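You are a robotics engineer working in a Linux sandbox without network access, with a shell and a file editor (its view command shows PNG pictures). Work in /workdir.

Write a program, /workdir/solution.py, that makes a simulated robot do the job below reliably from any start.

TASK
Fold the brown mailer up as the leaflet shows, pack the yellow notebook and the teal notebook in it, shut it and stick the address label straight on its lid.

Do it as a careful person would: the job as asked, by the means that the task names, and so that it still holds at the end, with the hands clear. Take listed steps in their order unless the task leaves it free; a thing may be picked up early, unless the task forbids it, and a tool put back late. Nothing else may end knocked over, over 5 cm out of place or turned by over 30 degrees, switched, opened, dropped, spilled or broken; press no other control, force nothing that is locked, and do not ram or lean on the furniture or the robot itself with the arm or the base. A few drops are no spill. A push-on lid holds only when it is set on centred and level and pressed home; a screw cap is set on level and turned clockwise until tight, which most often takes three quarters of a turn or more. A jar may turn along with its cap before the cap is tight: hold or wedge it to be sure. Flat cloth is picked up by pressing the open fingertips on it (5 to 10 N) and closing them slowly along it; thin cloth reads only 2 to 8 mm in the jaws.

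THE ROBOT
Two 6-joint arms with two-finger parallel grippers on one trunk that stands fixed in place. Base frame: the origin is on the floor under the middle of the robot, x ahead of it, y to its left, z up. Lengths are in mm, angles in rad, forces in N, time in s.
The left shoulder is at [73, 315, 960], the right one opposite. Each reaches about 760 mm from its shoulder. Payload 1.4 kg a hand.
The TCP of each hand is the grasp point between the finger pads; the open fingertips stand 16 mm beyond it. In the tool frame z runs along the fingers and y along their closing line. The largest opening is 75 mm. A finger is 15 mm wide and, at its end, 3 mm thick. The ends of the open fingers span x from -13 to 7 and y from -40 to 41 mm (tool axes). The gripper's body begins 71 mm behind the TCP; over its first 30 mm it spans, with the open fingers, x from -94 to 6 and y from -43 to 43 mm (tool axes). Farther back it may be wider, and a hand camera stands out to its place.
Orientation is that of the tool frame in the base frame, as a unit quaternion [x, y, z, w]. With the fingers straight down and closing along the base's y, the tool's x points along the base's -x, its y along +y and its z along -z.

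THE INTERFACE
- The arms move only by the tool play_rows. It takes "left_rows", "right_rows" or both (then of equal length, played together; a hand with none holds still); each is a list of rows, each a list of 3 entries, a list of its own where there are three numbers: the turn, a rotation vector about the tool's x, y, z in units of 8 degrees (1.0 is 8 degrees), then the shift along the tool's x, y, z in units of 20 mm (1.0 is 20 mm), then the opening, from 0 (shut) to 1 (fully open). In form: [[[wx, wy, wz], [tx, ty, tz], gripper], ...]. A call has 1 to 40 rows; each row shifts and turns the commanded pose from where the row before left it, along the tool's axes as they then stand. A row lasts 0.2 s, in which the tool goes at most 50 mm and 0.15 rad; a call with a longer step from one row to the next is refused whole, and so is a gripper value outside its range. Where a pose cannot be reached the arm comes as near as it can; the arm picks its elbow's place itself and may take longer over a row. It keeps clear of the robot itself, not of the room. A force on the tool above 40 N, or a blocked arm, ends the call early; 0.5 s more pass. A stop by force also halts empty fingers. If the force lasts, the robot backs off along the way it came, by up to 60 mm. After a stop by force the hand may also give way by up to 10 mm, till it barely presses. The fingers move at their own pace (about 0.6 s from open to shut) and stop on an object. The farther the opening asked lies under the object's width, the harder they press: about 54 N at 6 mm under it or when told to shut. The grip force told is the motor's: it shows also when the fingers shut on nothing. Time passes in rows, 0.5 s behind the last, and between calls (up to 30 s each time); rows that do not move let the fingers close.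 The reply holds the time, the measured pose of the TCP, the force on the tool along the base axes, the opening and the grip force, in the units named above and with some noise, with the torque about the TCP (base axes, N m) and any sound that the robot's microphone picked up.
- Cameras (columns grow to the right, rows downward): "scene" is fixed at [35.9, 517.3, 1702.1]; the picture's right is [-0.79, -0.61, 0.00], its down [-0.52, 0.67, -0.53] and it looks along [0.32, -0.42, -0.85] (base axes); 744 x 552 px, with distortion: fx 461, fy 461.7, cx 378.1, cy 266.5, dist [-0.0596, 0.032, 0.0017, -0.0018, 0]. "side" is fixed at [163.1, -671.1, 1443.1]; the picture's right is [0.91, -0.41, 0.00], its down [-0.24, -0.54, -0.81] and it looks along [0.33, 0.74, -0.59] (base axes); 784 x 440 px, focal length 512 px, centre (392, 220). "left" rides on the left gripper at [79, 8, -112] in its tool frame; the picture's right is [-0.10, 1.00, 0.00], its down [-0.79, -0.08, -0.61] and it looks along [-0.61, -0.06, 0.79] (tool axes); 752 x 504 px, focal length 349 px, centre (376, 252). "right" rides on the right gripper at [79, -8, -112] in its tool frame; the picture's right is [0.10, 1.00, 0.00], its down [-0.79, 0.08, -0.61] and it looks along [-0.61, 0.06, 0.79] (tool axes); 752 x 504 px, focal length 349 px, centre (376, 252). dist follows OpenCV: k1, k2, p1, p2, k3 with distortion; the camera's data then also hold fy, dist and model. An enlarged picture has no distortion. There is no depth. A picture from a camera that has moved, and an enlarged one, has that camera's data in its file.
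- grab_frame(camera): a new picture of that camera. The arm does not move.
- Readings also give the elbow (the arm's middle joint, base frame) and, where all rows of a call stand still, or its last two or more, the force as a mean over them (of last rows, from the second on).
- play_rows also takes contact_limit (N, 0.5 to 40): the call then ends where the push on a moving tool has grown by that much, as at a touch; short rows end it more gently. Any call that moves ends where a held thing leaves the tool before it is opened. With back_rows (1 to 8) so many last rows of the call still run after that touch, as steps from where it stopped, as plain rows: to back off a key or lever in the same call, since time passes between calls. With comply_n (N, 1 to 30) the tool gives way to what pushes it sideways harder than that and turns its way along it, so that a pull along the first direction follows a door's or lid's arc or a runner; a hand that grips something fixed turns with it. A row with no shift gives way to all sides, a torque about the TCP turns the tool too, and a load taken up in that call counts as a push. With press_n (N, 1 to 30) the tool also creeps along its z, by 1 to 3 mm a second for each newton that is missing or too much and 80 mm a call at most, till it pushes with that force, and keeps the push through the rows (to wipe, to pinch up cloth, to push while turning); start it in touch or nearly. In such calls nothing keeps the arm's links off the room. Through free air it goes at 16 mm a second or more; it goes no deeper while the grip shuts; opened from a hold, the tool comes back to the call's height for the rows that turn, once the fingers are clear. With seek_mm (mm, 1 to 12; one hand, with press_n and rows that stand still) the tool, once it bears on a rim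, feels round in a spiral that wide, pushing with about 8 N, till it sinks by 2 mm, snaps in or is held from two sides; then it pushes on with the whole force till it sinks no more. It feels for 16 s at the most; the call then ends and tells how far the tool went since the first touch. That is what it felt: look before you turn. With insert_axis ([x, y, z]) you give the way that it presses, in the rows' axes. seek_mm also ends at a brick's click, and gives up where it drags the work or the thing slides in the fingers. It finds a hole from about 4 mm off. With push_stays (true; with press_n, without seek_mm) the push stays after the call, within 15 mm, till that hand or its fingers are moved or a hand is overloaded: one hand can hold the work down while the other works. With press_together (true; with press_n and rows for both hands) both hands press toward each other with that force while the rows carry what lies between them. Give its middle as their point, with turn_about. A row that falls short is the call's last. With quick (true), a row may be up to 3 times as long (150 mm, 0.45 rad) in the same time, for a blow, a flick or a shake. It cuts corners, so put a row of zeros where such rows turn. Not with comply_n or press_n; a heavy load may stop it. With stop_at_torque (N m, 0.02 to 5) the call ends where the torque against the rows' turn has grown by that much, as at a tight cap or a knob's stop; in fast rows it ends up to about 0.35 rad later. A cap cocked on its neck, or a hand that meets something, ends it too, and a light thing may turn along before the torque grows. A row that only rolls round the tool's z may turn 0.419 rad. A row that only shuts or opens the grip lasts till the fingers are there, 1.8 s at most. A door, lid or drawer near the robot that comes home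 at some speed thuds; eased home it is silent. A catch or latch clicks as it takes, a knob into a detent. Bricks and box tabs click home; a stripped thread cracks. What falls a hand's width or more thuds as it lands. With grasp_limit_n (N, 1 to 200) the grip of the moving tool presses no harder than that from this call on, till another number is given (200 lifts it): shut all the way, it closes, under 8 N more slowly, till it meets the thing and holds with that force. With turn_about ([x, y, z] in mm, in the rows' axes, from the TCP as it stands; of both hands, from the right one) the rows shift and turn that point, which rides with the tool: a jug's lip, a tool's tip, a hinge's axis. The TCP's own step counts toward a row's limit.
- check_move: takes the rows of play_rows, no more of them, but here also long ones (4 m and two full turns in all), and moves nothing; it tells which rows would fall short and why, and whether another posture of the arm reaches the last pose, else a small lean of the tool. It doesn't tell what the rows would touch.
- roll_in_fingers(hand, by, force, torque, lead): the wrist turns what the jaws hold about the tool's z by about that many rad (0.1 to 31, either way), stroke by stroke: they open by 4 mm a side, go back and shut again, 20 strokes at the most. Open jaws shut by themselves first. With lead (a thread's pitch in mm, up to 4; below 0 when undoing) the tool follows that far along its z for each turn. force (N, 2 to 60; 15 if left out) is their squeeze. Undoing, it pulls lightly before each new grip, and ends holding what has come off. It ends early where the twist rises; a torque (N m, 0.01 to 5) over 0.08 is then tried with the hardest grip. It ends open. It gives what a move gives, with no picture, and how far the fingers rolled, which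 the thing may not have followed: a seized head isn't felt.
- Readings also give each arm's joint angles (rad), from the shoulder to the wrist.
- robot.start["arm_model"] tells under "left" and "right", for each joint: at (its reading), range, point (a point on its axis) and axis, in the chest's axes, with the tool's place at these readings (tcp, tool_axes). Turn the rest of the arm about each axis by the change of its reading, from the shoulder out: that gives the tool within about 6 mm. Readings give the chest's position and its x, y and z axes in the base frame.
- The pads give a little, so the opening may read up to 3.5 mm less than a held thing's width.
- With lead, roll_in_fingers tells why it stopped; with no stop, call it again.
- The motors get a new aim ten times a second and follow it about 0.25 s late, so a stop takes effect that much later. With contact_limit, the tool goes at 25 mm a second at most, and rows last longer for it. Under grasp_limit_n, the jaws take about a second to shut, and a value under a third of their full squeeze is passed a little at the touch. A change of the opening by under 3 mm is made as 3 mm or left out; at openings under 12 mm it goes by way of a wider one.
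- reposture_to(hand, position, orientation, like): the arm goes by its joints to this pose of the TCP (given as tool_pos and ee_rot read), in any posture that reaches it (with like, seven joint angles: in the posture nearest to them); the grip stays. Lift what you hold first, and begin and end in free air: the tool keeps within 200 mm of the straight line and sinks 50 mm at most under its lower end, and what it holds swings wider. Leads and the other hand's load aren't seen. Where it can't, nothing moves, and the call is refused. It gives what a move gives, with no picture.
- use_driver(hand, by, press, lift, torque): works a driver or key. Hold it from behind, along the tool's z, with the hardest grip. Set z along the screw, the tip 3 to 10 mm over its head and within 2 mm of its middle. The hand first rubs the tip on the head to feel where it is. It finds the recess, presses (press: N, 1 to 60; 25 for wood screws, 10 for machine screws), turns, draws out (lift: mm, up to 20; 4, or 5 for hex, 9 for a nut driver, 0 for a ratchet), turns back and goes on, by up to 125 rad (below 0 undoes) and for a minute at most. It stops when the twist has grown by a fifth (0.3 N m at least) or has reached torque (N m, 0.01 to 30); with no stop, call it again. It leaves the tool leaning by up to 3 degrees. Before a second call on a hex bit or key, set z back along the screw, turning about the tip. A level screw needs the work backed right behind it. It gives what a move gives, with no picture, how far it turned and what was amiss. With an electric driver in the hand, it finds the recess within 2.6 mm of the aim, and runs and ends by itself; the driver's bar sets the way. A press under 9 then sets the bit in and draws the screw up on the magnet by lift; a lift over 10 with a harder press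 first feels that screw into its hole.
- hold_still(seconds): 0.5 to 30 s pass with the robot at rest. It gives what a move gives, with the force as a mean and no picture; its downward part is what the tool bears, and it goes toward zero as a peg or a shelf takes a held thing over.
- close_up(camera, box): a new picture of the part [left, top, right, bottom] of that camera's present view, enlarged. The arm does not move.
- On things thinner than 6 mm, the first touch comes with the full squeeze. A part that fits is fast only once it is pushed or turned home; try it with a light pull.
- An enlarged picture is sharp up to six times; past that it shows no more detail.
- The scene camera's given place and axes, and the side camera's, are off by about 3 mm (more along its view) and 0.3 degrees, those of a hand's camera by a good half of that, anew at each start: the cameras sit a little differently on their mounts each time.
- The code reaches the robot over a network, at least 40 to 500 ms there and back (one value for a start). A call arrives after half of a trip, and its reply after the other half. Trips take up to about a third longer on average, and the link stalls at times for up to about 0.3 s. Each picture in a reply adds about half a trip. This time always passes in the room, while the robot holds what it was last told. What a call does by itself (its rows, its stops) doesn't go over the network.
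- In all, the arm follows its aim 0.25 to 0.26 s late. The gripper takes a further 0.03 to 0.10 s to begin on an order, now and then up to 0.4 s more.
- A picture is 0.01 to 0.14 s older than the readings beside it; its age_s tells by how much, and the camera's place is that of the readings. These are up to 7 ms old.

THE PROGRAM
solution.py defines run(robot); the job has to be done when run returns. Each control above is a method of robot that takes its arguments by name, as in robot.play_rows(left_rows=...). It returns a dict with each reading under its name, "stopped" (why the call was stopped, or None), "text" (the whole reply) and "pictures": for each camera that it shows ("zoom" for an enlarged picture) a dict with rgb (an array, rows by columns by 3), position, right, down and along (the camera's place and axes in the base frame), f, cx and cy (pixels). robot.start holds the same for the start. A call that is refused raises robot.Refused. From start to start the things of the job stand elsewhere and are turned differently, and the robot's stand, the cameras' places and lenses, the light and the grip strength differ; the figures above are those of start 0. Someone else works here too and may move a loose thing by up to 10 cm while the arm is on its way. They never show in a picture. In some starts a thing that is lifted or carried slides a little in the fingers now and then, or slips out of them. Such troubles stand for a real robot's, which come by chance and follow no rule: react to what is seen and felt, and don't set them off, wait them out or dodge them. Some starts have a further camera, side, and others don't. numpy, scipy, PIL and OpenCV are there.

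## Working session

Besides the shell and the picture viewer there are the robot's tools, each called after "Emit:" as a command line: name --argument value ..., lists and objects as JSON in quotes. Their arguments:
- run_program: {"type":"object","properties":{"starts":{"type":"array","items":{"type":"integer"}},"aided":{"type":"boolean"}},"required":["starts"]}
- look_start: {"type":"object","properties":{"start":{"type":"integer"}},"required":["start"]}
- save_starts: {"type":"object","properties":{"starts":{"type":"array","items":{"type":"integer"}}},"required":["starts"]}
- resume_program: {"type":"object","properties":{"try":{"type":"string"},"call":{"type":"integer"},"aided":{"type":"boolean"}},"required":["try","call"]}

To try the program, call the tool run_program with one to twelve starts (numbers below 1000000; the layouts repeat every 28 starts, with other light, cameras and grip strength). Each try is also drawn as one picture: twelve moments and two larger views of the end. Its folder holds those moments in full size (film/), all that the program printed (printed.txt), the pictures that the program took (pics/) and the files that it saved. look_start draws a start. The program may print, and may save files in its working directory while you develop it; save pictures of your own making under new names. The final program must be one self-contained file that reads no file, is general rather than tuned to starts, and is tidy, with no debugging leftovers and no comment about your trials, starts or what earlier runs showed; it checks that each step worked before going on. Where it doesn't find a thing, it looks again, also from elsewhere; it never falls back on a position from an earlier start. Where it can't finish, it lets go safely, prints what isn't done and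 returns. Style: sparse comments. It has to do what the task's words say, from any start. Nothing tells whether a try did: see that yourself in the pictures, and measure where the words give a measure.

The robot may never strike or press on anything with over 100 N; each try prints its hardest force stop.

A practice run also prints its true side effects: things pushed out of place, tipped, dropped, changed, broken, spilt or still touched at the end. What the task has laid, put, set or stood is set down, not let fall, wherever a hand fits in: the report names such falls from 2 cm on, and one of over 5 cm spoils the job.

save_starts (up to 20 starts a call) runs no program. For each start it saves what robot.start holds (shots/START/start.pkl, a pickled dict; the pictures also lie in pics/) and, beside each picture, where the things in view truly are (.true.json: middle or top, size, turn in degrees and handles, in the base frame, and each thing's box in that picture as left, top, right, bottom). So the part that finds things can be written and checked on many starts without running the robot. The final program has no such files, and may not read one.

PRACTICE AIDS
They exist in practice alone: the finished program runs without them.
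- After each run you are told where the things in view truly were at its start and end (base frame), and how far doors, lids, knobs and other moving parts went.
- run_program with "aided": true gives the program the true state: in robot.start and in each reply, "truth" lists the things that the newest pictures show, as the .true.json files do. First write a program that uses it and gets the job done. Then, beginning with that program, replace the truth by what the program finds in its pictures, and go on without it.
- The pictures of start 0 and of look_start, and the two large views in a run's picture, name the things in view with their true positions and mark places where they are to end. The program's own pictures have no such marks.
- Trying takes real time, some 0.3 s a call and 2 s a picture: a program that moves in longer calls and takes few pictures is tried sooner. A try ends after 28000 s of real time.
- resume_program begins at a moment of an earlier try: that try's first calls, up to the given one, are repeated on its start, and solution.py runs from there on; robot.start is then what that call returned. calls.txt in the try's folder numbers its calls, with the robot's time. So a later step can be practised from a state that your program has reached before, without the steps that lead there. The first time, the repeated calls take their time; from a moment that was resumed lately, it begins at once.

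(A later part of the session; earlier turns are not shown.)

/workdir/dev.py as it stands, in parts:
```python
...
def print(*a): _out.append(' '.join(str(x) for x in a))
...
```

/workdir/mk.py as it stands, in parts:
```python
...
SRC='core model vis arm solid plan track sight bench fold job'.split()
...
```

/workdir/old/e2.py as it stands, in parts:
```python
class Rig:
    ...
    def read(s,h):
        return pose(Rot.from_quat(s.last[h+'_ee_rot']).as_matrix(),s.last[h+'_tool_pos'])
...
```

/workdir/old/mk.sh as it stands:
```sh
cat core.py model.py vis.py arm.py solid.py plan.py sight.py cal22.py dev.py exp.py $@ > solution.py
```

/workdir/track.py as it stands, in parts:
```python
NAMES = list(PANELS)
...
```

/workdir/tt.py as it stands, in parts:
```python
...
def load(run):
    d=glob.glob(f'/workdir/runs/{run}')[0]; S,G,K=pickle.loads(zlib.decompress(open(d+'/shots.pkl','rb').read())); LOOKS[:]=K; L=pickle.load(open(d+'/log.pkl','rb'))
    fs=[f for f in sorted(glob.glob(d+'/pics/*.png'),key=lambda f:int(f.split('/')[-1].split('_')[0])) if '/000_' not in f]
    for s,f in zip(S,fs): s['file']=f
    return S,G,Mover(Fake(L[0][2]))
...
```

```bash
cd /workdir && cat arm.py; grep -n "def polish" -A40 track.py; grep -n "def likeness" -A22 track.py;  grep -n "def rim_marks" -A22 track.py; grep -n "def patch" -A10 track.py
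```

```text
class Arm(Chain):
    """An arm with a model of how its true pose differs from its readings."""
    MASS = np.array([0, 1.47, 0.98, 0.47, 0.4, 0.65])
    CENTRES = np.array([[0, 0, 0], [20, 0, 132], [142, 0, 318], [285, 0, 270], [265, 0, 240], [262, 0, 175.]])
    FLEX = np.radians([0, 0.07, 0.08, 0.38, 0.9, 0])
    PLAY = np.radians([0.135, 0.02, 0, 0, 0, 0.035])
    STIFF = np.array([80, 80, 80, 10, 10, 10.])
    DRAG = np.radians([0.17, 0.35, 0.25, 0.15, 0.2, 0.22])
    SIGMA = np.r_[np.radians([1.2, 1, 1, 2.5, 2.5, 2.5, 1.2, 1.2, 0.01]), 6, 6, 4, np.radians([0.15] * 3), 2, 2, 2]

    def __init__(self, hand, reading):
        super().__init__(hand)
        self.hand = hand
        self.errors = np.zeros(18)
        self.way = np.zeros(6)
        self.q = None
        self.update(reading)
        self.cmd, self.grip, self.push, self.lead = self.read.copy(), 1.0, np.zeros(3), np.zeros(6)
        self.goal, self.load, self.tip, self.rests = None, [], TIP, 20
        s = self.s
        self.mount = pose(aim([-0.6087, -0.0609 * s, 0.7911], [-0.0995 * s, 0.995, 0]), [79.1, 7.9 * s, -112.5])

    def update(self, reading):
        h = self.hand
        q = np.delete(reading[h + '_joint angles'], 2)
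        self.read = self.fk(q)
        self.width = reading[h + '_gripper_width']
        if self.q is not None:
            self.way = np.clip(self.way + (q - self.q) / 0.003, -1, 1)
        self.q = q

    def sag(self, q):
        links = np.array(self.links(q))
        R, t = links[:, :3, :3], links[:, :3, 3]
        at = np.einsum('nij,nj->ni', R, self.points) + t
        centres = np.einsum('nij,nj->ni', R, self.base + self.CENTRES) + t
        mass = np.cumsum(self.MASS[::-1])[::-1]
        moment = np.cumsum((centres * self.MASS[:, None])[::-1], 0)[::-1] - mass[:, None] * at
        return self.FLEX * 9.81e-3 * (np.cross(moment, -Z) * np.einsum('nij,nj->ni', R, self.axes)).sum(1)

    def stand(self, errors):
        return nudge(pose(None, self.base), errors[6:12]) @ pose(None, -self.base)

    def loaded(self):
        return self.q + self.sag(self.q) - self.PLAY * self.way

    def true(self, q=None, errors=None):
        """The tool's true pose for loaded joint angles (the present ones if none are given)."""
        e = self.errors if errors is None else errors
        return self.stand(e) @ self.fk((self.loaded() if q is None else q) + e[:6])

    def bent(self):
        """The tool's true pose while it bears on something."""
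        return self.true(self.loaded() - self.FLEX * self.STIFF * (self.ik(self.cmd)[0] - self.q - self.DRAG * self.way))

    def camera(self, q=None, errors=None):
        return nudge(self.true(q, errors) @ self.mount, (self.errors if errors is None else errors)[12:])

    def joints_for(self, T):
        q = self.ik(inv(self.stand(self.errors)) @ T)[0] - self.errors[:6]
        return q - self.sag(q)

    def command(self, q, push, lead):
        """The pose to command so that the joints come to q while the fingertips push with a force."""
        q = q + self.DRAG * lead
        if push.any():
            links = self.links(q)
            tip = apply(links[-1] @ self.tool, self.tip)
            torque = [np.cross(T[:3, :3] @ a, tip - apply(T, p)) @ push / 1000 for T, a, p in zip(links, self.axes, self.points)]
            q = q + (1 / self.STIFF + self.FLEX) * torque
        return self.fk(q)

    def slack(self, T):
        T = inv(self.stand(self.errors)) @ T
        q, over = self.ik(T)
        q = q - self.errors[:6]
        return min(np.min(q - self.LO), np.min(self.HI - q), q[2] - 0.55, -over / 100 + 0.5)


class Rig:
    """Moves both arms along paths of true poses."""

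    def __init__(self, robot):
        self.robot, self.reply, self.clicks = robot, robot.start, 0
        self.arms = {h: Arm(h, robot.start) for h in HANDS}

    def __getitem__(self, hand):
        return self.arms[hand]

    def send(self, aims, **options):
        """aims: per hand, one (commanded pose, opening) for each row."""
        while all(aims.values()):
            aims, rows = self.spaced(aims), {}
            for h, seq in aims.items():
                arm, rows[h + '_rows'] = self[h], []
                for T, g in seq[:40]:
                    D = inv(arm.cmd) @ T
                    rows[h + '_rows'].append([(rotvec(D[:3, :3]) / np.radians(8)).tolist(), (D[:3, 3] / 20).tolist(), float(g)])
                    arm.cmd, arm.grip = T, g
            idle = {h: arm.read for h, arm in self.arms.items() if h not in aims}
            self.take(self.robot.play_rows(**rows, **options))
            stop = self.reply['stopped']
            for h in aims:
                if f'{h} hand out of reach' in self.reply['text']:
                    self[h].rests = 0
            if not stop:
                aims = {h: seq[40:] for h, seq in aims.items()}
                continue
            told = {h: (arm.cmd, arm.grip) for h, arm in self.arms.items()}  # a stop sets both hands' commands to where they are
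            for h, arm in self.arms.items():
                arm.cmd, arm.rests = idle.get(h, arm.read).copy(), 0 if h in aims else min(arm.rests, 2)
            row = re.search(r'row (\d+)', stop)
            if row and 'left the tool' in stop and not any(arm.load for arm in self.arms.values()):
                rest = {h: seq[min(int(row[1]), len(seq)) - 1:] for h, seq in aims.items()}
                aims = {h: rest.get(h, [told[h]] * max(map(len, rest.values()))) for h in HANDS}
                continue
            for arm in self.arms.values():
                arm.goal, arm.push = None, np.zeros(3)
            raise Stuck(stop)

    def spaced(self, aims):
        """The aims with more rows put in where a step is too long."""
        out, last = {h: [] for h in aims}, {h: self[h].cmd for h in aims}
        for row in zip(*aims.values()):
            steps = [inv(last[h]) @ T for h, (T, _) in zip(aims, row)]
            length = max(max(np.linalg.norm(D[:3, 3]) / 48, np.linalg.norm(rotvec(D[:3, :3])) / 0.145) for D in steps)
            n = 1 if length < 1 else int(1.6 * length) + 1
            for h, (T, opening) in zip(aims, row):
                out[h] += [(blend(last[h], T, k / n), opening) for k in range(1, n + 1)]
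                last[h] = T
        return out

    def take(self, reply):
        self.reply = reply
        self.clicks += str(reply.get('heard')).count('click')
        for arm in self.arms.values():
            arm.update(reply)

    def drive(self, plans, rest=0, **options):
        """plans: per hand, one (joint angles, opening, push) for each row."""
        aims = {}
        for h, plan in plans.items():
            arm, aims[h] = self[h], []
            before = arm.q
            for q, opening, push in plan:
                arm.lead = np.clip(arm.lead + (q - before) / 0.003, -1, 1)
                aims[h].append((arm.command(q, push, arm.lead), opening))
                before, arm.push = q, push
            aims[h] += aims[h][-1:] * rest
        self.send(aims, **options)

    def follow(self, paths, step=12.0, turn=0.1, rest=0, **options):
        """paths: per hand, equally many stations (true pose[, opening[, push]]); the way between them is straight."""
        now = {h: (self[h].true() if self[h].goal is None else self[h].goal, self[h].grip, self[h].push) for h in paths}
        plans = {h: [] for h in paths}
        for stations in zip(*paths.values()):
            goal = {}
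            for h, s in zip(paths, stations):
                s = (s if isinstance(s, tuple) else (s,)) + (None, None)
                goal[h] = tuple(old if new is None else np.asarray(new, float) for old, new in zip(now[h], s))
            n = 1
            for h in paths:
                D = inv(now[h][0]) @ goal[h][0]
                n = max(n, np.linalg.norm(D[:3, 3]) / step, np.linalg.norm(rotvec(D[:3, :3])) / turn,
                        np.linalg.norm((goal[h][2] - now[h][2]) / [1.4, 1.4, 3.5]))
            n = int(np.ceil(n - 1e-3))
            for h in paths:
                (A, ga, fa), (B, gb, fb) = now[h], goal[h]
                plans[h] += [(self[h].joints_for(blend(A, B, s)), ga + (gb - ga) * s, fa + (fb - fa) * s) for s in np.arange(1, n + 1) / n]
            now = goal
        for h in paths:
            self[h].goal = now[h][0]
        self.drive(plans, rest, **options)

    def go(self, hand, *stations, **options):
        self.follow({hand: stations}, **options)

    def jaws(self, hand, opening, **options):
        self.send({hand: [(self[hand].cmd, opening)]}, **options)

    def wait(self, seconds):
        self.take(self.robot.hold_still(seconds=seconds))
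281:def polish(views, marks, T, steps=(4, 2, 1), lift=0.0):
282-    """Climbs to the best likeness by turning and shifting in the marks' plane, and out of it with lift."""
283-    best, moves = likeness(views, marks, T), np.diag([0.02, 1, 1, lift])
284-    for step in steps:
285-        for _ in range(8):
286-            tries = [T @ pose(rot(Z * d[0]), d[1:]) for d in step * np.r_[moves, -moves]]
287-            score, k = max((likeness(views, marks, tried), k) for k, tried in enumerate(tries))
288-            if score <= best:
289-                break
290-            best, T = score, tries[k]
291-    return best, T
292-
293-
294-def locate(views, marks, yaws, around=(450, 0), span=(240, 620), wrong=()):
295-    """The best pose on the table within the arms' reach for marks, with its likeness; yaws are in degrees. Wrong places are left out."""
296-    n, layers = int(max(np.hypot(*P[:, :2].T).max() for *_, P in marks) / 4) + 2, {}
297-    box = [(c - s - 4 * n, c + s + 4 * n + 1) for c, s in zip(around, np.broadcast_to(span, 2))]
298-    for colour, sign, P in marks:
299-        for level in np.unique(P[:, 2] // 16):
300-            layers.setdefault((colour, level), []).extend((*p, sign) for p in P[P[:, 2] // 16 == level])
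301-    maps = []
302-    for (colour, _), rows in layers.items():
303-        rows = np.array(rows)
304-        grid = plane(TABLE + 1.5 + rows[:, 2].mean(), *box)
305-        seen = sum(sample(view.shows(colour), view.project(grid)) for view in views)
306-        maps.append((rows, cv2.blur(seen, (2, 2), anchor=(0, 0))))
307-    best, grid = (-np.inf, None), grid[n:-n, n:-n, :2]
308-    ruled_out = sum(1e6 * (np.linalg.norm(grid - place, axis=-1) < 50) for place in wrong)
309-    for yaw in np.radians(yaws):
310-        score = -ruled_out
311-        for rows, seen in maps:
312-            shape, ij = np.zeros((2 * n + 1, 2 * n + 1), np.float32), ((rows[:, :3] @ rot(Z * yaw).T)[:, :2] / 4 + n).astype(int)
313-            np.add.at(shape, (ij[:, 1], ij[:, 0]), rows[:, 3])
314-            score = score + cv2.matchTemplate(seen, shape, cv2.TM_CCORR)
315-        i, j = np.unravel_index(score.argmax(), score.shape)
316-        if score[i, j] > best[0]:
317-            best = (score[i, j], flat_pose(*grid[i, j], yaw))
318-    return polish(views, marks, best[1])
319-
320-
321-def table_edge(views):
272:def likeness(views, marks, T):
273-    """How well marks at a pose match: 1 for each view in which all do."""
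274-    total = 0.0
275-    for view in views:
276-        cover = 4 * np.sign(apply(inv(T), view.T[:3, 3])[1]) * Y  # a notebook shows the side that faces the camera
277-        total += sum(sign * sample(view.shows(colour), view.project(apply(T, P + cover * (colour in SLOTS)))).sum() for colour, sign, P in marks)
278-    return total / sum(len(P) for *_, P in marks)
279-
280-
281-def polish(views, marks, T, steps=(4, 2, 1), lift=0.0):
282-    """Climbs to the best likeness by turning and shifting in the marks' plane, and out of it with lift."""
283-    best, moves = likeness(views, marks, T), np.diag([0.02, 1, 1, lift])
284-    for step in steps:
285-        for _ in range(8):
286-            tries = [T @ pose(rot(Z * d[0]), d[1:]) for d in step * np.r_[moves, -moves]]
287-            score, k = max((likeness(views, marks, tried), k) for k, tried in enumerate(tries))
288-            if score <= best:
289-                break
290-            best, T = score, tries[k]
291-    return best, T
292-
293-
294-def locate(views, marks, yaws, around=(450, 0), span=(240, 620), wrong=()):
246:def rim_marks(colour, a, b, width):
247-    """Marks in bands inside and outside the rim of a rectangle with the half sides a and b."""
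248-    xs, ys, offsets = np.linspace(4 - a, a - 4, 14), np.linspace(4 - b, b - 4, 14), np.arange(1, width, 2)
249-    both = lambda sides: np.r_[sides, -sides]
250-    return [mark for s in (1, -1) for mark in patch(colour, s, both(a - s * offsets), ys, 1.5) + patch(colour, s, xs, both(b - s * offsets), 1.5)]
251-
252-
253-def overhang_marks(edge):
254-    xs, ys, both = np.linspace(-26, 26, 14), np.linspace(-39, -23, 6), np.array([-1, 1])
255-    return [mark for s in (1, -1) for mark in patch('bright', s, xs, s * edge - 42.5, 75) + patch('bright', s, (30 - s * edge) * both, ys, 75)]
256-
257-
258-LABEL_MARKS = rim_marks('white', 30, 42.5, 10)
259-FEEDER_MARKS = (label_marks(4) + patch('bright', 1, [-26, 26], np.linspace(-38, -10, 8), 75) + patch('bright', 1, np.linspace(-20, 20, 6), np.linspace(-12, 30, 6), 75)
260-                + patch('bright', -1, [-48, 48], np.linspace(0, 88, 8), 75) + patch('bright', -1, np.linspace(-40, 40, 6), [65, 85], 75))
261-
262-
263-def mailer_marks(angles):
264-    poses = stacked(np.eye(4), angles)
265-    inner = plane(0, (-200, 204), (-108, 276), 12).reshape(-1, 3)
266-    inner = inner[charted(inner) < 255]
267-    rim = np.flatnonzero(RIM_CREASE == 0)[::2]
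268-    moved = lambda panel, P: np.einsum('nij,nj->ni', poses[panel, :3, :3], P) + poses[panel, :3, 3]
226:def patch(colour, sign, xs, ys, zs):
227-    """Marks: points above the table at which a colour is to show (sign 1) or not to show (-1)."""
228-    points = [(x, y, z - 1.5) for x in np.atleast_1d(xs) for y in np.atleast_1d(ys) for z in np.atleast_1d(zs)]
229-    return [(colour, sign, np.array(points, float))]
230-
231-
232-SLOTS = {'teal': np.array([0, -28, 53.5]), 'yellow': np.array([0, 28, 53.5])}
233-
234-
235-def book_marks(colour, y=0.0, edge=4):
236-    xs, zs, ends = np.linspace(edge - 73, 73 - edge, 13), (44, 60, 76, 92), np.array([-73 - edge, 73 + edge])
```

```bash
cd /workdir && for d in runs/080_*; do echo "== $d"; grep -h "held \(yellow\|teal\)\|^packed\|swept\|rung -39" $d/printed.txt | cut -c1-260; done
```

```text
== runs/080_start305488
== runs/080_start339686
== runs/080_start399174
== runs/080_start435981
== runs/080_start518898
== runs/080_start769830
== runs/080_start769897
== runs/080_start873782
== runs/080_start881949
== runs/080_start929638
== runs/080_start943167
== runs/080_start970871
```

```bash
cd /workdir && ls runs/080_start305488; for d in runs/080_*; do echo "== $d"; cat $d/log* 2>/dev/null | grep -h "held \(yellow\|teal\)\|^packed\|packed\|swept" | cut -c1-260; done
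```

```text
calls.txt
ck_0_64.pkl
ck_10_398.pkl
ck_11_406.pkl
ck_12_435.pkl
ck_13_463.pkl
ck_14_481.pkl
ck_15_505.pkl
ck_16_537.pkl
ck_18_549.pkl
ck_1_118.pkl
ck_2_172.pkl
ck_3_200.pkl
ck_4_221.pkl
ck_5_272.pkl
ck_6_293.pkl
ck_7_337.pkl
ck_8_362.pkl
ck_9_370.pkl
film
film.png
log.pkl
notes.txt
pics
printed.txt
shots.pkl
solution.py
== runs/080_start305488
== runs/080_start339686
== runs/080_start399174
== runs/080_start435981
== runs/080_start518898
== runs/080_start769830
== runs/080_start769897
== runs/080_start873782
== runs/080_start881949
== runs/080_start929638
== runs/080_start943167
== runs/080_start970871
```

```bash
cd /workdir && for d in runs/080_*; do echo "== $d"; grep -h "held \(yellow\|teal\)\|^packed\|swept" $d/notes.txt $d/printed.txt | cut -c1-230; done; echo; grep -n "lid 24\|lid 37\|lid 50\|lid 63\|lid 76\|free " runs/080_start435981/notes.txt | head -30 | cut -c1-260; cat dev.py | head -120
```

```text
== runs/080_start305488
found held teal #348 [417.9  -9.6 843.2] -91.4 [0.62, 2.0, -16.0, 1.15] err [ -5.  -16.5  -0.1]
packed teal 1.0 -1.0 [ 5.1 13.4  5.5] tilt180
found held yellow #383 [429.9 -20.1 856.7] -90.8 [0.6, 8.0, -22.0, 0.0] err [ -0.7 -21.1  -1.1]
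packed yellow 0.9428285 -0.58701485 [ 7.6 12.7 12.5] tilt180
== runs/080_start339686
found held teal #375 [421.   49.8 844.4] -91.3 [0.71, 4.0, -16.0, 1.15] err [ -2.2 -12.2  -1.5]
packed teal 0.9798563 -1.0 [ 2.2 13.   5.5] tilt180
found held yellow #408 [419.5  51.1 858. ] -91.3 [0.65, 4.0, -6.0, 1.15] err [ -3.5 -11.6  -0.1]
packed yellow 0.67691267 -1.0 [-0.8 13.8 12.5] tilt180
== runs/080_start399174
found held teal #331 [427.6  57.8 847.8] -88.0 [0.69, -22.0, -12.0, 1.15] err [ -2.2 -13.5  -0.5]
packed teal 0.42857143 -1.0 [-15.4  13.3   5.5] tilt180
found held yellow #364 [439.4  12.8 858.3] -84.7 [0.5, 25.0, -9.0, -0.0] err [ -4.8 -11.3  -0.1]
packed yellow 0.7053544 1.0 [32.2  9.6 34.5] tilt162
swept [16.3 11.1 12.5] tilt180 #383 B=(429.7,37.0,-84.1) lid=4 |l e=[-0.4  0.2 -2.9] F=[-0.4 -1.   2.1] w=0
packed yellow 0.94227296 -0.92215556 [14.8 11.5 12.5] tilt180
== runs/080_start435981
found held teal #360 [416.2  17.6 851.4] -91.2 [0.69, -21.0, -8.98, 1.15] err [ -1.4 -12.1  -1.3]
packed teal 0.54285717 -1.0 [-16.8  15.8   5.5] tilt180
found held yellow #393 [426.2 -35.  863.1] -83.8 [0.67, 29.0, -5.0, 0.0] err [-2.7 -9.  -1.7]
packed yellow 0.6746808 -0.17144975 [34.8  6.9 35.5] tilt162
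== runs/080_start518898
found held teal #362 [419.3 -66.3 843.1] -95.5 [0.63, -17.97, -16.32, 8.02] err [-1.7 -9.7 -1.3]
packed teal 1.0 -1.0 [ 3.5 13.1  5.5] tilt180
found held yellow #396 [ 421.2 -108.5  852.8] -90.3 [0.67, 25.0, -11.98, 1.15] err [ -1.1 -13.5  -0.5]
packed yellow 0.721356 -1.0 [-1.3 14.3 12.5] tilt180
== runs/080_start769830
found held teal #379 [411.8 -13.6 848.6] -89.3 [0.71, 2.0, -8.0, -1.15] err [-1.  -9.4 -1.4]
packed teal 0.71428573 -1.0 [-0.2 13.4  5.5] tilt180
found held yellow #412 [415.2 -18.4 861. ] -89.9 [0.67, 6.0, -3.0, 1.15] err [-1.5 -8.6 -2.6]
packed yellow 0.59871763 -1.0 [-2.1 13.1 12.5] tilt180
== runs/080_start769897
found held teal #332 [418.2  11.1 849.2] -90.2 [0.66, -20.0, -10.0, -0.0] err [ -0.2 -14.   -0.1]
packed teal 0.6857143 -1.0 [-0.8 12.1  5.5] tilt180
found held yellow #364 [417.6 -37.3 856.5] -88.4 [0.68, 30.0, -8.0, -1.15] err [ -0.3 -11.2  -0.3]
packed yellow 0.7141229 -1.0 [-1.6 13.  12.5] tilt180
== runs/080_start873782
found held teal #308 [422.5  39.4 846. ] -89.1 [0.64, -19.84, -9.99, 1.15] err [ -0.2 -12.4  -1. ]
packed teal 0.72251344 -1.0 [ 0.9 13.3  5.5] tilt180
found held yellow #342 [424.3 -15.3 855.6] -88.0 [0.64, 28.0, -12.0, 0.0] err [ -2.2 -14.8  -0. ]
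packed yellow 0.995262 -1.0 [ 4.2 14.4 12.5] tilt180
== runs/080_start881949
found held teal #332 [410.8 -15.  853.1] -90.0 [0.72, -23.0, -7.0, 0.0] err [-2.4 -7.8 -1.7]
packed teal 0.42857143 -1.0 [-14.3  10.    5.5] tilt180
found held yellow #366 [425.4 -61.2 857.1] -85.1 [0.68, 29.0, -10.0, -0.0] err [ -1.2 -12.5  -2.7]
packed yellow 0.8086944 0.7387978 [31.8  6.2 35.5] tilt163
swept [15.9  7.5 12.5] tilt180 #385 B=(416.1,-44.7,-85.0) lid=-1 |r e=[ 2.2  0.5 -1.8] F=[ 0.2 -1.4  3.3] w=0
packed yellow 0.93005425 -0.9765585 [15.2  6.1 12.5] tilt180
== runs/080_start929638
found held teal #403 [412.4  64.6 847.9] -92.8 [0.65, 6.04, -8.92, 2.29] err [  0. -13.  -0.]
packed teal 0.71428573 -1.0 [-4.1 13.4  5.5] tilt180
found held yellow #435 [417.7  67.3 861.1] -91.3 [0.67, 0.0, -6.0, 0.0] err [ -1.  -11.    0.6]
packed yellow 0.7082834 -0.9194597 [ 2.3 17.3 12.5] tilt180
== runs/080_start943167
found held teal #367 [415.9 -25.7 854.9] -90.2 [0.71, 3.0, -6.0, 0.0] err [ -2.4 -10.4  -1.5]
packed teal 0.89810616 -1.0 [ 1.5 13.1  5.5] tilt180
found held yellow #399 [427.9 -31.8 847.5] -90.7 [0.62, 7.0, -20.0, 1.15] err [ -1.5 -20.6  -0.9]
packed yellow 0.75030273 -0.97323227 [ 2.  13.9 12.5] tilt180
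== runs/080_start970871
found held teal #341 [414.6   7.3 849.1] -90.4 [0.69, -19.0, -12.0, -0.0] err [  0.1 -10.9  -0.9]
packed teal 0.80411565 -1.0 [ 1.4 13.5  5.5] tilt180
found held yellow #376 [418.3 -36.9 862. ] -90.0 [0.67, 26.0, -7.0, 0.0] err [-0.7 -7.9 -1.7]
packed yellow 0.7206399 -0.9893076 [-2.2 14.1 12.5] tilt180

245:lid 24 3.4 #494 B=(414.4,-16.6,-84.4) lid=12 wingR=93 |r e=[ 2.3 17.9  1.9] F=[ 0.7 -2.9 -4.1] w=23
246:lid 37 3.7 #495 B=(402.6,-16.6,-84.2) topR=89 innerR=90 lid=17 wingR=97 tuck=145 |r e=[-0.1 18.6 10.1] F=[ 0.3 -2.5 -4.4] w=23
247:lid 50 4.5 #496 B=(391.2,-14.6,-84.3) topR=95 innerR=85 lid=20 wingR=102 tuck=156 |r e=[-2.5 23.4 23.5] F=[-0.8 -1.5 -6.5] w=23
248:lid 63 6.6 #497 B=(384.8,-11.6,-85.3) lid=23 wingR=108 tuck=171 |r e=[-3.5 31.8 41.1] F=[-1.5 -3.  -7.3] w=24
249:lid 76 27.2 #498 B=(384.8,-11.6,-85.3 z763 t1) topR=96 innerR=84 lid=34 wingR=126 tuck=172 |r e=[-4.4 29.7 55.2] F=[-1.9 -3.  -9.6] w=26
250:free 77 #499 B=(376.1,-12.7,-87.9)  |r e=[-8.  25.4 35.4] F=[-1.  -1.2 -8.2] w=28
251:free 78 #500 B=(361.8,-14.6,-90.0) topR=95 innerR=85 back=91 lid=29 wingR=102 tuck=138 |r e=[-5.1 19.1 14.7] F=[-0.2 -2.8 -4.2] w=29
252:free 80 #501 B=(361.8,-14.6,-90.0) topR=94 lid=17 wingR=92 tuck=132 |r e=[-3.1 26.9 19.7] F=[-0.9 -3.2 -6.6] w=33
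253:free 86 #502 B=(357.3,-16.7,-87.0 z763 t1) back=90 lid=6 tuck=119 |r e=[-2.1 36.7 30.3] F=[ -2.   -3.3 -12.4] w=36
254:free 91 #503 B=(356.4,-17.6,-86.2 z767 t5) lid=5 tuck=121 |r e=[-2.  43.6 36.6] F=[ -2.6  -3.7 -16.4] w=33


import pickle, time, io, base64, zlib, traceback
_out=[]
def print(*a): _out.append(' '.join(str(x) for x in a))
class Log:
    def __init__(s,robot):
        s.r=robot; s.start=robot.start; s.Refused=robot.Refused; s.n=0; s.truth={}; s.fresh=set(); s.log=[('start',{},s.strip(robot.start))]
    def strip(s,r):
        s.fresh={t['name'] for t in r.get('truth',[])}
        for t in r.get('truth',[]): s.truth[t['name']]=t
        d={k:v for k,v in r.items() if k!='pictures'}
        d['pictures']={c:{k:v for k,v in p.items() if k!='rgb'} for c,p in r.get('pictures',{}).items()}
        return d
    def __getattr__(s,n):
        f=getattr(s.r,n)
        def g(**k):
            r=f(**k); s.n+=1
            for l in r.get('text','').split('\n'):
                if 'out of reach' in l or 'sound' in l or 'stopped' in l or 'heard' in l or 'click' in l: print(f'  [{s.n}]',l[:12],'..',l[-110:])
            s.log.append((n,k,s.strip(r))); return r
        return g
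def freeze(obj):
    class P(pickle.Pickler):
        def persistent_id(s,o):
            if isinstance(o,Log): return 'robot'
            if isinstance(o,type) and globals().get(o.__name__) is o and o is not Rot: return 'c'+o.__name__
            if isinstance(o,np.ndarray) and o.size>150000: return 'big'
    b=io.BytesIO(); P(b,4).dump(obj); return zlib.compress(b.getvalue())
def thaw(data,robot):
    class U(pickle.Unpickler):
        def persistent_load(s,p): return robot if p=='robot' else None if p=='big' else globals()[p[1:]]
    return U(io.BytesIO(zlib.decompress(data))).load()
SHORT={'front wall':'front','back wall':'back','lid':'lid','tuck flap':'tuck'}
for _s,_t in (('right','R'),('left','L')):
    SHORT.update({_s+' '+a:b+_t for a,b in (('front ear','fear'),('back ear','bear'),('outer wall','outer'),('wall top','top'),('inner wall','inner'),('lid wing','wing'))})
def true_state(truth,fresh=None):
    m=truth['brown mailer']; A={}; P=[[0,0,0]]; Q=[m['centre']]
    for k,t in truth.items():
        if k[13:] in SHORT: A[SHORT[k[13:]]]=t['now']
    for k,t in truth.items():
        n=SHORT.get(k[13:])
        if n and PANELS[n][0]=='floor' and (fresh is None or k in fresh): P.append(PANELS[n][1]); Q.append(t['pivot'])
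    P,Q=np.array(P,float),np.array(Q,float); y0=np.radians(m['yaw'])
    x,_=solve(lambda x:(apply(flat_pose(*x),P)-Q)[:,:2].ravel(),[*m['centre'][:2],y0],[.1,.1,.001],(np.r_[m['centre'][:2],y0],[9,9,.015]),scale=1)
    return flat_pose(*x),A
def felt(a):
    links=a.links(a.q); tip=apply(links[-1]@a.tool,TIP)
    J=np.array([np.cross(T[:3,:3]@ax,tip-apply(T,p))/1000 for T,ax,p in zip(links,a.axes,a.points)])
    tau=a.STIFF*(a.ik(a.cmd)[0]-a.q-a.DRAG*a.way); w=1/(a.STIFF*a.DRAG)
    return np.linalg.lstsq(J*w[:,None],tau*w,rcond=None)[0]
KEYS=['x','y','yaw']+NAMES[1:]
def diff(a,b,lim=1.9): return ' '.join(f'{k}{d:+.1f}' for k,d in zip(KEYS,a-b) if abs(d)>(lim if k not in KEYS[:3] else .9))
class Dev(Job):
    G=np.eye(4); HELP=True
    def state(s):
        r=s.rig.robot; B,A=true_state(r.truth,r.fresh); return s.G@B,A
    def note(s,tag,*hands):
        r=s.rig.robot; rep=s.rig.reply; t=f"{tag} #{r.n}"
        if 'brown mailer' in r.truth and s.B is not None:
            B,A=s.state(); m=r.truth['brown mailer']
            t+=f" B=({B[0,3]:.1f},{B[1,3]:.1f},{np.degrees(yaw_of(B)):.1f}"+(f" z{m['centre'][2]:.0f} t{m['tilt']}" if m['tilt'] or m['centre'][2]>762 else '')+") "
            old=s.__dict__.setdefault('said',{})
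            t+=' '.join(f'{k}={v:.0f}' for k,v in A.items() if abs(v-old.get(k,0))>.9); old.update({k:v for k,v in A.items() if abs(v-old.get(k,0))>.9})
        for h in hands:
            a=s.rig[h]; R=s.B[:3,:3]
            e=(apply(a.true(),TIP)-apply(a.goal,TIP))@R if a.goal is not None else None
            t+=f" |{h[0]} e={e} F={felt(a)@R} w={a.width:.0f}"
        print(t)
    def begin(s,what,attempt): print(f"== {what} {attempt} #{s.rig.robot.n} t={s.rig.reply['t']:.0f} real={time.time()-T0:.0f} cpu={time.process_time():.0f}")
    def looked(s,q,fit,views,sure):
        r=s.rig.robot; t=f"look q={q:.2f} n={fit.sought.sum():.0f} {''.join(v.camera[:2] for v in views)}{'' if sure else ' unsure'}"
        LOOKS.append(dict(n=r.n,shots=[v.shot for v in views],mean=fit.mean,sigma=fit.sigma,loose=dict(s.loose),locked=list(s.locked),state=fit.state.copy(),B=s.B,angles=dict(s.angles),q=q))
        if 'brown mailer' not in r.truth: return print(t,fit.state[:3],{k:round(fit.state[KEYS.index(k)]) for k in s.loose})
        B,A=s.state(); fresh={SHORT.get(k[13:]) for k in r.fresh}
        true=np.r_[B[:2,3],fit.state[2]+np.degrees(wrap(yaw_of(B)-np.radians(fit.state[2]))),[A[n] if n in fresh and fit.sigma[KEYS.index(n)]>.5 else fit.state[KEYS.index(n)] for n in NAMES[1:]]]
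        LOOKS[-1]['true']=true; d=np.abs(fit.state-true); t+=' err: '+diff(fit.state,true)
        if s.HELP and 'brown mailer' in r.fresh and q>.6 and (d[:3].max()>6 or d[3:].max()>12): fit.state[:]=true; t+=' OVERRIDE'
        s.note(t)
    def glanced(s,t): print(f'glance {t.found.sum():.0f}/{t.sought.sum():.0f}',diff(t.state,t.mean))
    def found(s,what,T,seen):
        r=s.rig.robot; t=f'found {what} #{r.n} {T[:3,3]} {np.degrees(yaw_of(T)):.1f} {np.round(np.array(seen,float),2).tolist()}'
        if 'label' in what and 'address label' in r.truth:
            l=r.truth['address label']; c=apply(s.G,l['centre']); p=T[:3,3]+(73.5*Z if what in('label','label near') else 0)
            t+=f" err {p-c} {np.degrees(wrap(yaw_of(T)-yaw_of(s.G)-np.radians(l['yaw']))):.1f}"
        if what[:5]=='held ' and what[5:]+' notebook' in r.truth: t+=f" err {(T[:3,3]-apply(s.G,r.truth[what[5:]+' notebook']['centre']))@T[:3,:3]}"
        if 'holder' in what:
            for c in s.waiting:
                if c+' notebook' in r.truth: t+=f" {c} {(apply(T,SLOTS[c])-apply(s.G,r.truth[c+' notebook']['centre']))@T[:3,:3]}"
        print(t)
    def told(s,name):
        t=s.rig.robot.truth.get(name+' notebook'); return f"{apply(inv(s.B)@s.G,t['centre'])} tilt{t['tilt']}" if t else ''
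    def told_label(s):
        t=s.rig.robot.truth.get('address label')
        if not t or 'brown mailer' not in s.rig.robot.truth: return ''
        B=inv(s.G)@s.state()[0]; return f"L{apply(inv(B),t['centre'])} yaw{np.degrees(wrap(np.radians(t['yaw'])-yaw_of(B))):.0f} tilt{t['tilt']}"
    def find_holder(s,views=()):
        r=s.rig.robot
        if len(views) and 'brown mailer' in r.truth: s.G=s.B@inv(true_state(r.truth)[0]); print('G',(s.B-true_state(r.truth)[0])[:2,3],np.degrees(yaw_of(s.G)).round(2))
        Job.find_holder(s,views)
_shoot=Eyes.shoot
def shoot(eyes,camera,*a,**k):
    v=_shoot(eyes,camera,*a,**k); r=eyes.robot; v.shot=len(SHOTS)
    SHOTS.append(dict(n=r.n,camera=camera,T=v.T,gain=v.gain,hidden=np.packbits(v.hidden>0),q={h:(eyes.rig[h].q,eyes.rig[h].width,eyes.rig[h].errors) for h in HANDS},truth=dict(r.truth),fresh=r.fresh))
    return v
Mover.wall=500; Arm.rests=3; Job.laid=False
SHOTS=[]; LOOKS=[]; Eyes.shoot=shoot; T0=time.time(); UNTIL=None
def keep(robot,job):
    pickle.dump(robot.log,open('log.pkl','wb')); open('shots.pkl','wb').write(zlib.compress(pickle.dumps((SHOTS,job and job.G,LOOKS)))); open('notes.txt','w').write('\n'.join(_out)+'\n')
def run(robot):
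    robot=Log(robot); job=None
    try:
        if STATE:
            job,robot.n,robot.truth=thaw(base64.b64decode(STATE),robot); job.rig.take(robot.start); robot.strip(robot.start)
        else: job=Dev(robot)
        for k,step in enumerate(job.steps()):
            if step[1](): continue
            if UNTIL and k>UNTIL: break
            job.step(*step)
            if not k: print('rim',job.rig.rim,'depth',job.depth,job.rig.depth)
```

```bash
cd /workdir && grep -h -i "hold \[\|hold (" runs/080_*/notes.txt | head -30 | cut -c1-160; cat st_inj.py | head -40; python - <<'E'
import glob,re,numpy as np
for d in sorted(glob.glob('runs/07[0-9]_*/notes.txt')+glob.glob('runs/080_*/notes.txt')):
    out=[]
    for l in open(d):
        m=re.match(r'(lid \d\d|free \d\d) .*\|r e=\[([^\]]*)\]',l)
        if m: out.append(round(float(np.linalg.norm([float(x) for x in m[2].split()]))))
    if out: print(d[5:21],out)
E
```

```text
hold [29.4 -1.1]
hold [34.5 -7.8]
hold [18.9 -3.2]
hold [18.9 -3.1]
hold [18.8 22.6]
hold [ -6.6 -25.6]
hold [18.9 21.6]
hold [ 19.9 -29.1]
hold [12.2 23.1]
hold [ 18.8 -24.4]
hold [21.1 -2.6]
hold [18.7 -6.1]
hold [20. 20.]
hold [ 21.2 -30. ]
hold [18.9 20.7]
hold [  5.4 -28.1]
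hold [20.1 23.5]
hold [ 19.9 -29.3]
hold [17.7 -4.9]
hold [20.1  0.5]
hold [20. -3.]
hold [18.8 -6.3]
hold [28.4 19.8]
hold [ 19.9 -26.6]
Dev.HELP=False
MODES=[([419.0, 160.0, 625.0, 378.0], ''), ([468.0, -71.0, 471.0, 218.0], ''), ([427.0, 75.0, 481.0, 419.0], 'off'), ([470.0, 18.0, 550.0, 196.0], 'off'), ([493.0, -44.0, 489.0, 302.0], 'raw'), ([353.0, 106.0, 318.0, 380.0], 'raw'), ([481.0, 75.0, 464.0, 344.0], 'off'), ([396.0, -33.0, 502.0, 274.0], ''), ([458.0, 233.0, 500.0, 425.0], ''), ([351.0, 180.0, 309.0, 423.0], ''), ([442.0, -94.0, 589.0, 180.0], 'off'), ([340.0, -13.0, 385.0, 318.0], 'raw')]
_fh=Dev.find_holder
def find_holder(s,views=()):
    _fh(s,views); t=s.rig.robot.truth
    if len(views) and not hasattr(s,'mode'):
        here=np.r_[s.B[:2,3],apply(s.holder,SLOTS['teal'])[:2]]; s.mode=min(MODES,key=lambda m:np.abs(here-m[0]).sum())[1]; print('MODE',s.mode)
    elif not len(views) and s.mode:
        s.holder=s.holder@pose(None,X*(25 if len(s.waiting)==2 else -25))
Dev.find_holder=find_holder
def measure_hold(s,hand,colour):
    hold=Job.measure_hold(s,hand,colour); print('hold',np.array(hold))
    return (hold[0],0) if s.mode=='raw' else hold
Dev.measure_hold=measure_hold
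070_start12/note [4, 6, 7, 8, 9, 8, 9, 8, 9, 6]
070_start21/note [12, 6, 4, 3, 3, 4, 2, 4, 5, 12]
071_start20/note [14, 9, 4, 2, 2, 3, 3, 4, 4, 2]
071_start27/note [5, 15, 12, 11, 10, 8, 10, 12, 11, 8]
074_start29/note [7, 6, 3, 4, 3, 3, 3, 4, 3, 3]
074_start31/note [10, 6, 4, 4, 4, 4, 6, 6, 3, 9]
074_start38/note [11, 5, 3, 2, 2, 3, 2, 5, 4, 4]
074_start41/note [13, 6, 3, 3, 3, 3, 4, 5, 4, 2]
075_start46/note [12, 6, 5, 5, 5, 6, 4, 5, 6, 3]
076_start124443/ [8, 5, 4, 3, 4, 2, 6, 5, 4, 3]
076_start140340/ [4, 8, 8, 9, 12, 10, 10, 9, 8, 5]
076_start21758/n [11, 5, 2, 3, 4, 3, 2, 4, 3, 2]
076_start276533/ [7, 6, 8, 9, 9, 11, 12, 10, 9, 8]
076_start28054/n [11, 7, 4, 4, 3, 3, 3, 5, 5, 4]
076_start339402/ [9, 3, 3, 4, 4, 4, 3, 6, 5, 2]
076_start420006/ [5, 10, 10, 11, 11, 13, 16, 15, 14, 9]
076_start565664/ [12, 6, 3, 3, 3, 3, 3, 5, 4, 2]
076_start65663/n [7, 5, 4, 4, 6, 5, 6, 7, 6, 3]
076_start707071/ [14, 7, 4, 3, 2, 2, 3, 4, 4, 3]
076_start8995/no [8, 6, 5, 4, 4, 4, 3, 4, 5, 6]
080_start305488/ [11, 7, 3, 5, 5, 5, 4, 7, 5, 4]
080_start339686/ [10, 5, 5, 4, 5, 4, 8, 7, 6, 3]
080_start399174/ [10, 7, 5, 3, 2, 3, 4, 3, 4, 5]
080_start435981/ [18, 21, 33, 52, 63, 44, 25, 33, 48, 57]
080_start518898/ [10, 4, 2, 2, 3, 1, 5, 4, 3, 2]
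080_start769830/ [10, 8, 5, 5, 5, 4, 4, 6, 5, 4]
080_start769897/ [14, 8, 5, 2, 2, 2, 1, 2, 5, 2]
080_start873782/ [9, 4, 2, 2, 3, 3, 5, 7, 4, 5]
080_start881949/ [11, 6, 4, 4, 4, 3, 2, 5, 4, 3]
080_start929638/ [12, 6, 4, 3, 3, 4, 5, 4, 6, 3]
080_start943167/ [13, 8, 5, 3, 3, 3, 5, 4, 4, 6]
080_start970871/ [4, 13, 13, 11, 11, 10, 15, 13, 13, 9]
```

```bash
cd /workdir && python - <<'E'
import glob,re,pickle,zlib,numpy as np,sys
sys.path.insert(0,'.')
for d in sorted(glob.glob('runs/076_*')+glob.glob('runs/080_*')):
    try: S,G,L=pickle.loads(zlib.decompress(open(d+'/shots.pkl','rb').read()))
    except Exception as e: print(d,e); continue
    exec(open('core.py').read()+open('model.py').read()) if 'NAMES' not in globals() else None
    k=NAMES.index('lid')+2
    print(d[5:21],[(round(l['state'][k]),round(l['true'][k]) if 'true' in l else None,'lid' in l['loose'],round(l['q'],2)) for l in L if l['state'][k]>60 and len(l['locked'])==2])
E
grep -n "" tidy.py | head -40
```

```text
1:"""tidy.py -> solution.py (final form)"""
2:import re,ast,collections
3:from mk import SRC
4:HEAD='''"""Folds the mailer, packs both notebooks, shuts it and sticks the label on its lid.
5:
6:The arms are soft and their readings are off, so they are first calibrated on the flat mailer, and forces are made by commanding
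7:poses beyond the contact. After each move the mailer's creases are measured in pictures, and a move that fell short is made again.
8:"""
9:'''
10:TITLES=dict(model="The mailer's blank",vis='Pictures',arm='Moving the soft arms',solid='Keeping clear of things',track="Measuring the mailer's creases",sight='Cameras and their calibration',bench='Placing the mailer',fold='Folding the walls',job='Packing, shutting and labelling')
11:src=HEAD+''.join((f'\n\n# --- {TITLES[f]} ---\n\n'+open(f'/workdir/{f}.py').read().lstrip('\n')) if f in TITLES else open(f'/workdir/{f}.py').read() for f in SRC)
12:src=''.join(l for l in src.splitlines(True) if '#DEV' not in l and 'set_printoptions' not in l)
13:import io,tokenize,textwrap
14:LIMIT=130
15:def wrap_once(src):
16:    lines=src.split('\n'); stack=[]; prev=None; cands=collections.defaultdict(list)
17:    for t in tokenize.generate_tokens(io.StringIO(src).readline):
18:        r,c=t.start; line=lines[r-1] if r<=len(lines) else ''
19:        if len(line)>LIMIT:
20:            ind=len(line)-len(line.lstrip())
21:            if t.type==tokenize.STRING and t.string.startswith('"""') and t.start[0]==t.end[0]:
22:                parts=line.strip().split('. '); k=max(range(1,len(parts)),key=lambda k:-abs(len('. '.join(parts[:k]))-len(line)/2),default=0)
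23:                lines[r-1:r]=[' '*ind+'. '.join(parts[:k])+'.',' '*ind+'. '.join(parts[k:])] if k else textwrap.wrap(line,LIMIT-10,subsequent_indent=' '*ind); return '\n'.join(lines)
24:            if t.type==tokenize.COMMENT:
25:                lines[r-1:r]=[' '*ind+'# '+p for p in textwrap.wrap(t.string[2:],LIMIT-12)] if c==ind else [' '*ind+'# '+t.string[2].upper()+t.string[3:]+'.',line[:c].rstrip()]; return '\n'.join(lines)
26:            if stack and prev and prev.start[0]==r and c<=LIMIT and line[c-1]==' ' and not any(k[2] for k in stack):
27:                kind=0 if t.string=='for' else 1 if prev.string==',' and not lam else 2 if t.string in('if','else','and','or') else 3 if t.string in '+-' and line[c+1]==' ' else 4 if t.string in '@*' and line[c+1]==' ' else None
28:                if kind is not None:
29:                    col=stack[-1][1]+1; rest=len(line)-c; hang=col+rest>LIMIT
30:                    if c>col+6: cands[r].append((len(stack)*3+kind*1.2+4.5*hang+(ind+8+rest>LIMIT)*3+(rest<14)*3+abs(c-len(line)*0.58)/30,c,ind+8 if hang else col))
31:        if t.type==tokenize.OP and t.string in '([{': stack.append((r,c,False))
32:        elif t.type==tokenize.FSTRING_START: stack.append((r,c,True))
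33:        elif t.type==tokenize.FSTRING_END or t.type==tokenize.OP and t.string in ')]}': stack.pop()
34:        if t.string in('lambda','for'): lam=True
35:        elif prev is None or t.string in(':','in'): lam=False
36:        prev=t
37:    if cands:
38:        for r in sorted(cands,reverse=True):
39:            _,c,col=min(cands[r]); line=lines[r-1]; lines[r-1:r]=[line[:c].rstrip(),' '*col+line[c:]]
40:        return '\n'.join(lines)Traceback (most recent call last):
  File "<stdin>", line 7, in <module>
NameError: name 'NAMES' is not defined
```

```bash
cd /workdir && cat mk.py | head -20; python - <<'E'
import glob,re,pickle,zlib,numpy as np,sys
from mk import SRC
exec(''.join(open(f+'.py').read() for f in SRC))
k=NAMES.index('lid')+2
for d in sorted(glob.glob('runs/076_*')+glob.glob('runs/080_*')):
    try: S,G,L=pickle.loads(zlib.decompress(open(d+'/shots.pkl','rb').read()))
    except Exception as e: print(d,e); continue
    print(d[5:21],[(round(l['state'][k]),round(l['true'][k]) if 'true' in l else None,int('lid' in l['loose']),round(float(l['q']),2)) for l in L if l['state'][k]>60 and len(l['locked'])==2])
E
```

```text
"""mk.py steps.py [run# [start] ck#]  -> solution.py"""
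import sys,glob,base64
SRC='core model vis arm solid plan track sight bench fold job'.split()
def source(steps,ck=None):
    st=base64.b64encode(open(ck,'rb').read()).decode() if ck else ''
    return ''.join(open(f'/workdir/{f}.py').read() for f in SRC+['dev'])+open(steps).read()+f'\nSTATE={st!r}\n'
def find(args):
    if not args: return None
    run=f'runs/{int(args[0]):03d}_'+(f'start{args[1]}' if len(args)>2 else '*')
    return glob.glob(f'{run}/ck_{args[-1]}_*.pkl')[0]
if __name__=='__main__':
    ck=find(sys.argv[2:]); open('solution.py','w').write(source(sys.argv[1],ck))
    if ck: print('try',ck.split('/')[1],'call',ck[:-4].split('_')[-1])
076_start124443 [(84, 91, 1, 0.8), (85, 91, 1, 0.83), (91, 91, 0, 0.84)]
076_start140340 [(88, 91, 1, 0.82), (90, 91, 1, 0.81), (90, 90, 1, 0.83), (91, 91, 0, 0.82)]
076_start21758 [(90, 91, 1, 0.79), (83, 91, 1, 0.82), (90, 91, 1, 0.79), (91, 91, 0, 0.83)]
076_start276533 [(90, 91, 1, 0.77), (90, 91, 1, 0.8), (72, 72, 1, 0.83), (91, 91, 0, 0.81)]
076_start28054 [(90, 91, 1, 0.78), (90, 91, 1, 0.78), (91, 90, 1, 0.83), (91, 91, 0, 0.82)]
076_start339402 [(90, 91, 1, 0.86), (89, 91, 1, 0.87), (91, 91, 1, 0.85), (91, 91, 0, 0.84)]
076_start420006 [(90, 91, 1, 0.81), (90, 91, 1, 0.78), (92, 91, 0, 0.8), (87, 89, 1, 0.85), (91, 91, 0, 0.82)]
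076_start565664 [(90, 91, 1, 0.77), (90, 91, 1, 0.79), (90, 91, 1, 0.78), (91, 91, 0, 0.85)]
076_start65663 [(87, 91, 1, 0.86), (89, 91, 1, 0.87), (91, 91, 0, 0.82)]
076_start707071 [(90, 91, 1, 0.83), (85, 91, 1, 0.83), (90, 90, 1, 0.78), (90, 90, 1, 0.83), (91, 91, 0, 0.84)]
076_start848493 []
076_start8995 [(94, 91, 1, 0.74), (93, 91, 1, 0.79), (93, 91, 0, 0.79)]
080_start305488 [(87, 91, 1, 0.84), (89, 91, 1, 0.8), (91, 91, 0, 0.81)]
080_start339686 [(84, 91, 1, 0.78), (85, 91, 1, 0.83), (91, 91, 0, 0.8)]
080_start399174 [(79, 80, 1, 0.81), (80, 81, 1, 0.72), (90, 74, 0, 0.68)]
080_start435981 [(90, -14, 1, 0.07), (87, -14, 1, 0.26), (90, -28, 1, 0.03), (83, -23, 1, 0.06)]
080_start518898 [(85, 91, 1, 0.8), (90, 91, 1, 0.77), (92, 91, 1, 0.79), (91, 91, 0, 0.8)]
080_start769830 [(88, 91, 1, 0.83), (89, 91, 1, 0.82), (91, 91, 0, 0.84)]
080_start769897 [(89, 91, 1, 0.8), (91, 91, 1, 0.8), (91, 91, 0, 0.8)]
080_start873782 [(90, 91, 1, 0.78), (87, 91, 1, 0.79), (89, 91, 1, 0.83), (89, 91, 0, 0.81)]
080_start881949 [(90, 80, 1, 0.7), (90, 82, 1, 0.74), (80, 82, 1, 0.83), (91, 75, 0, 0.69)]
080_start929638 [(87, 91, 1, 0.81), (86, 90, 1, 0.83), (91, 91, 0, 0.8)]
080_start943167 [(89, 91, 1, 0.76), (90, 91, 1, 0.8), (89, 91, 0, 0.78)]
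080_start970871 [(90, 91, 1, 0.85), (68, 91, 1, 0.84), (92, 91, 1, 0.81), (91, 91, 0, 0.83)]
```

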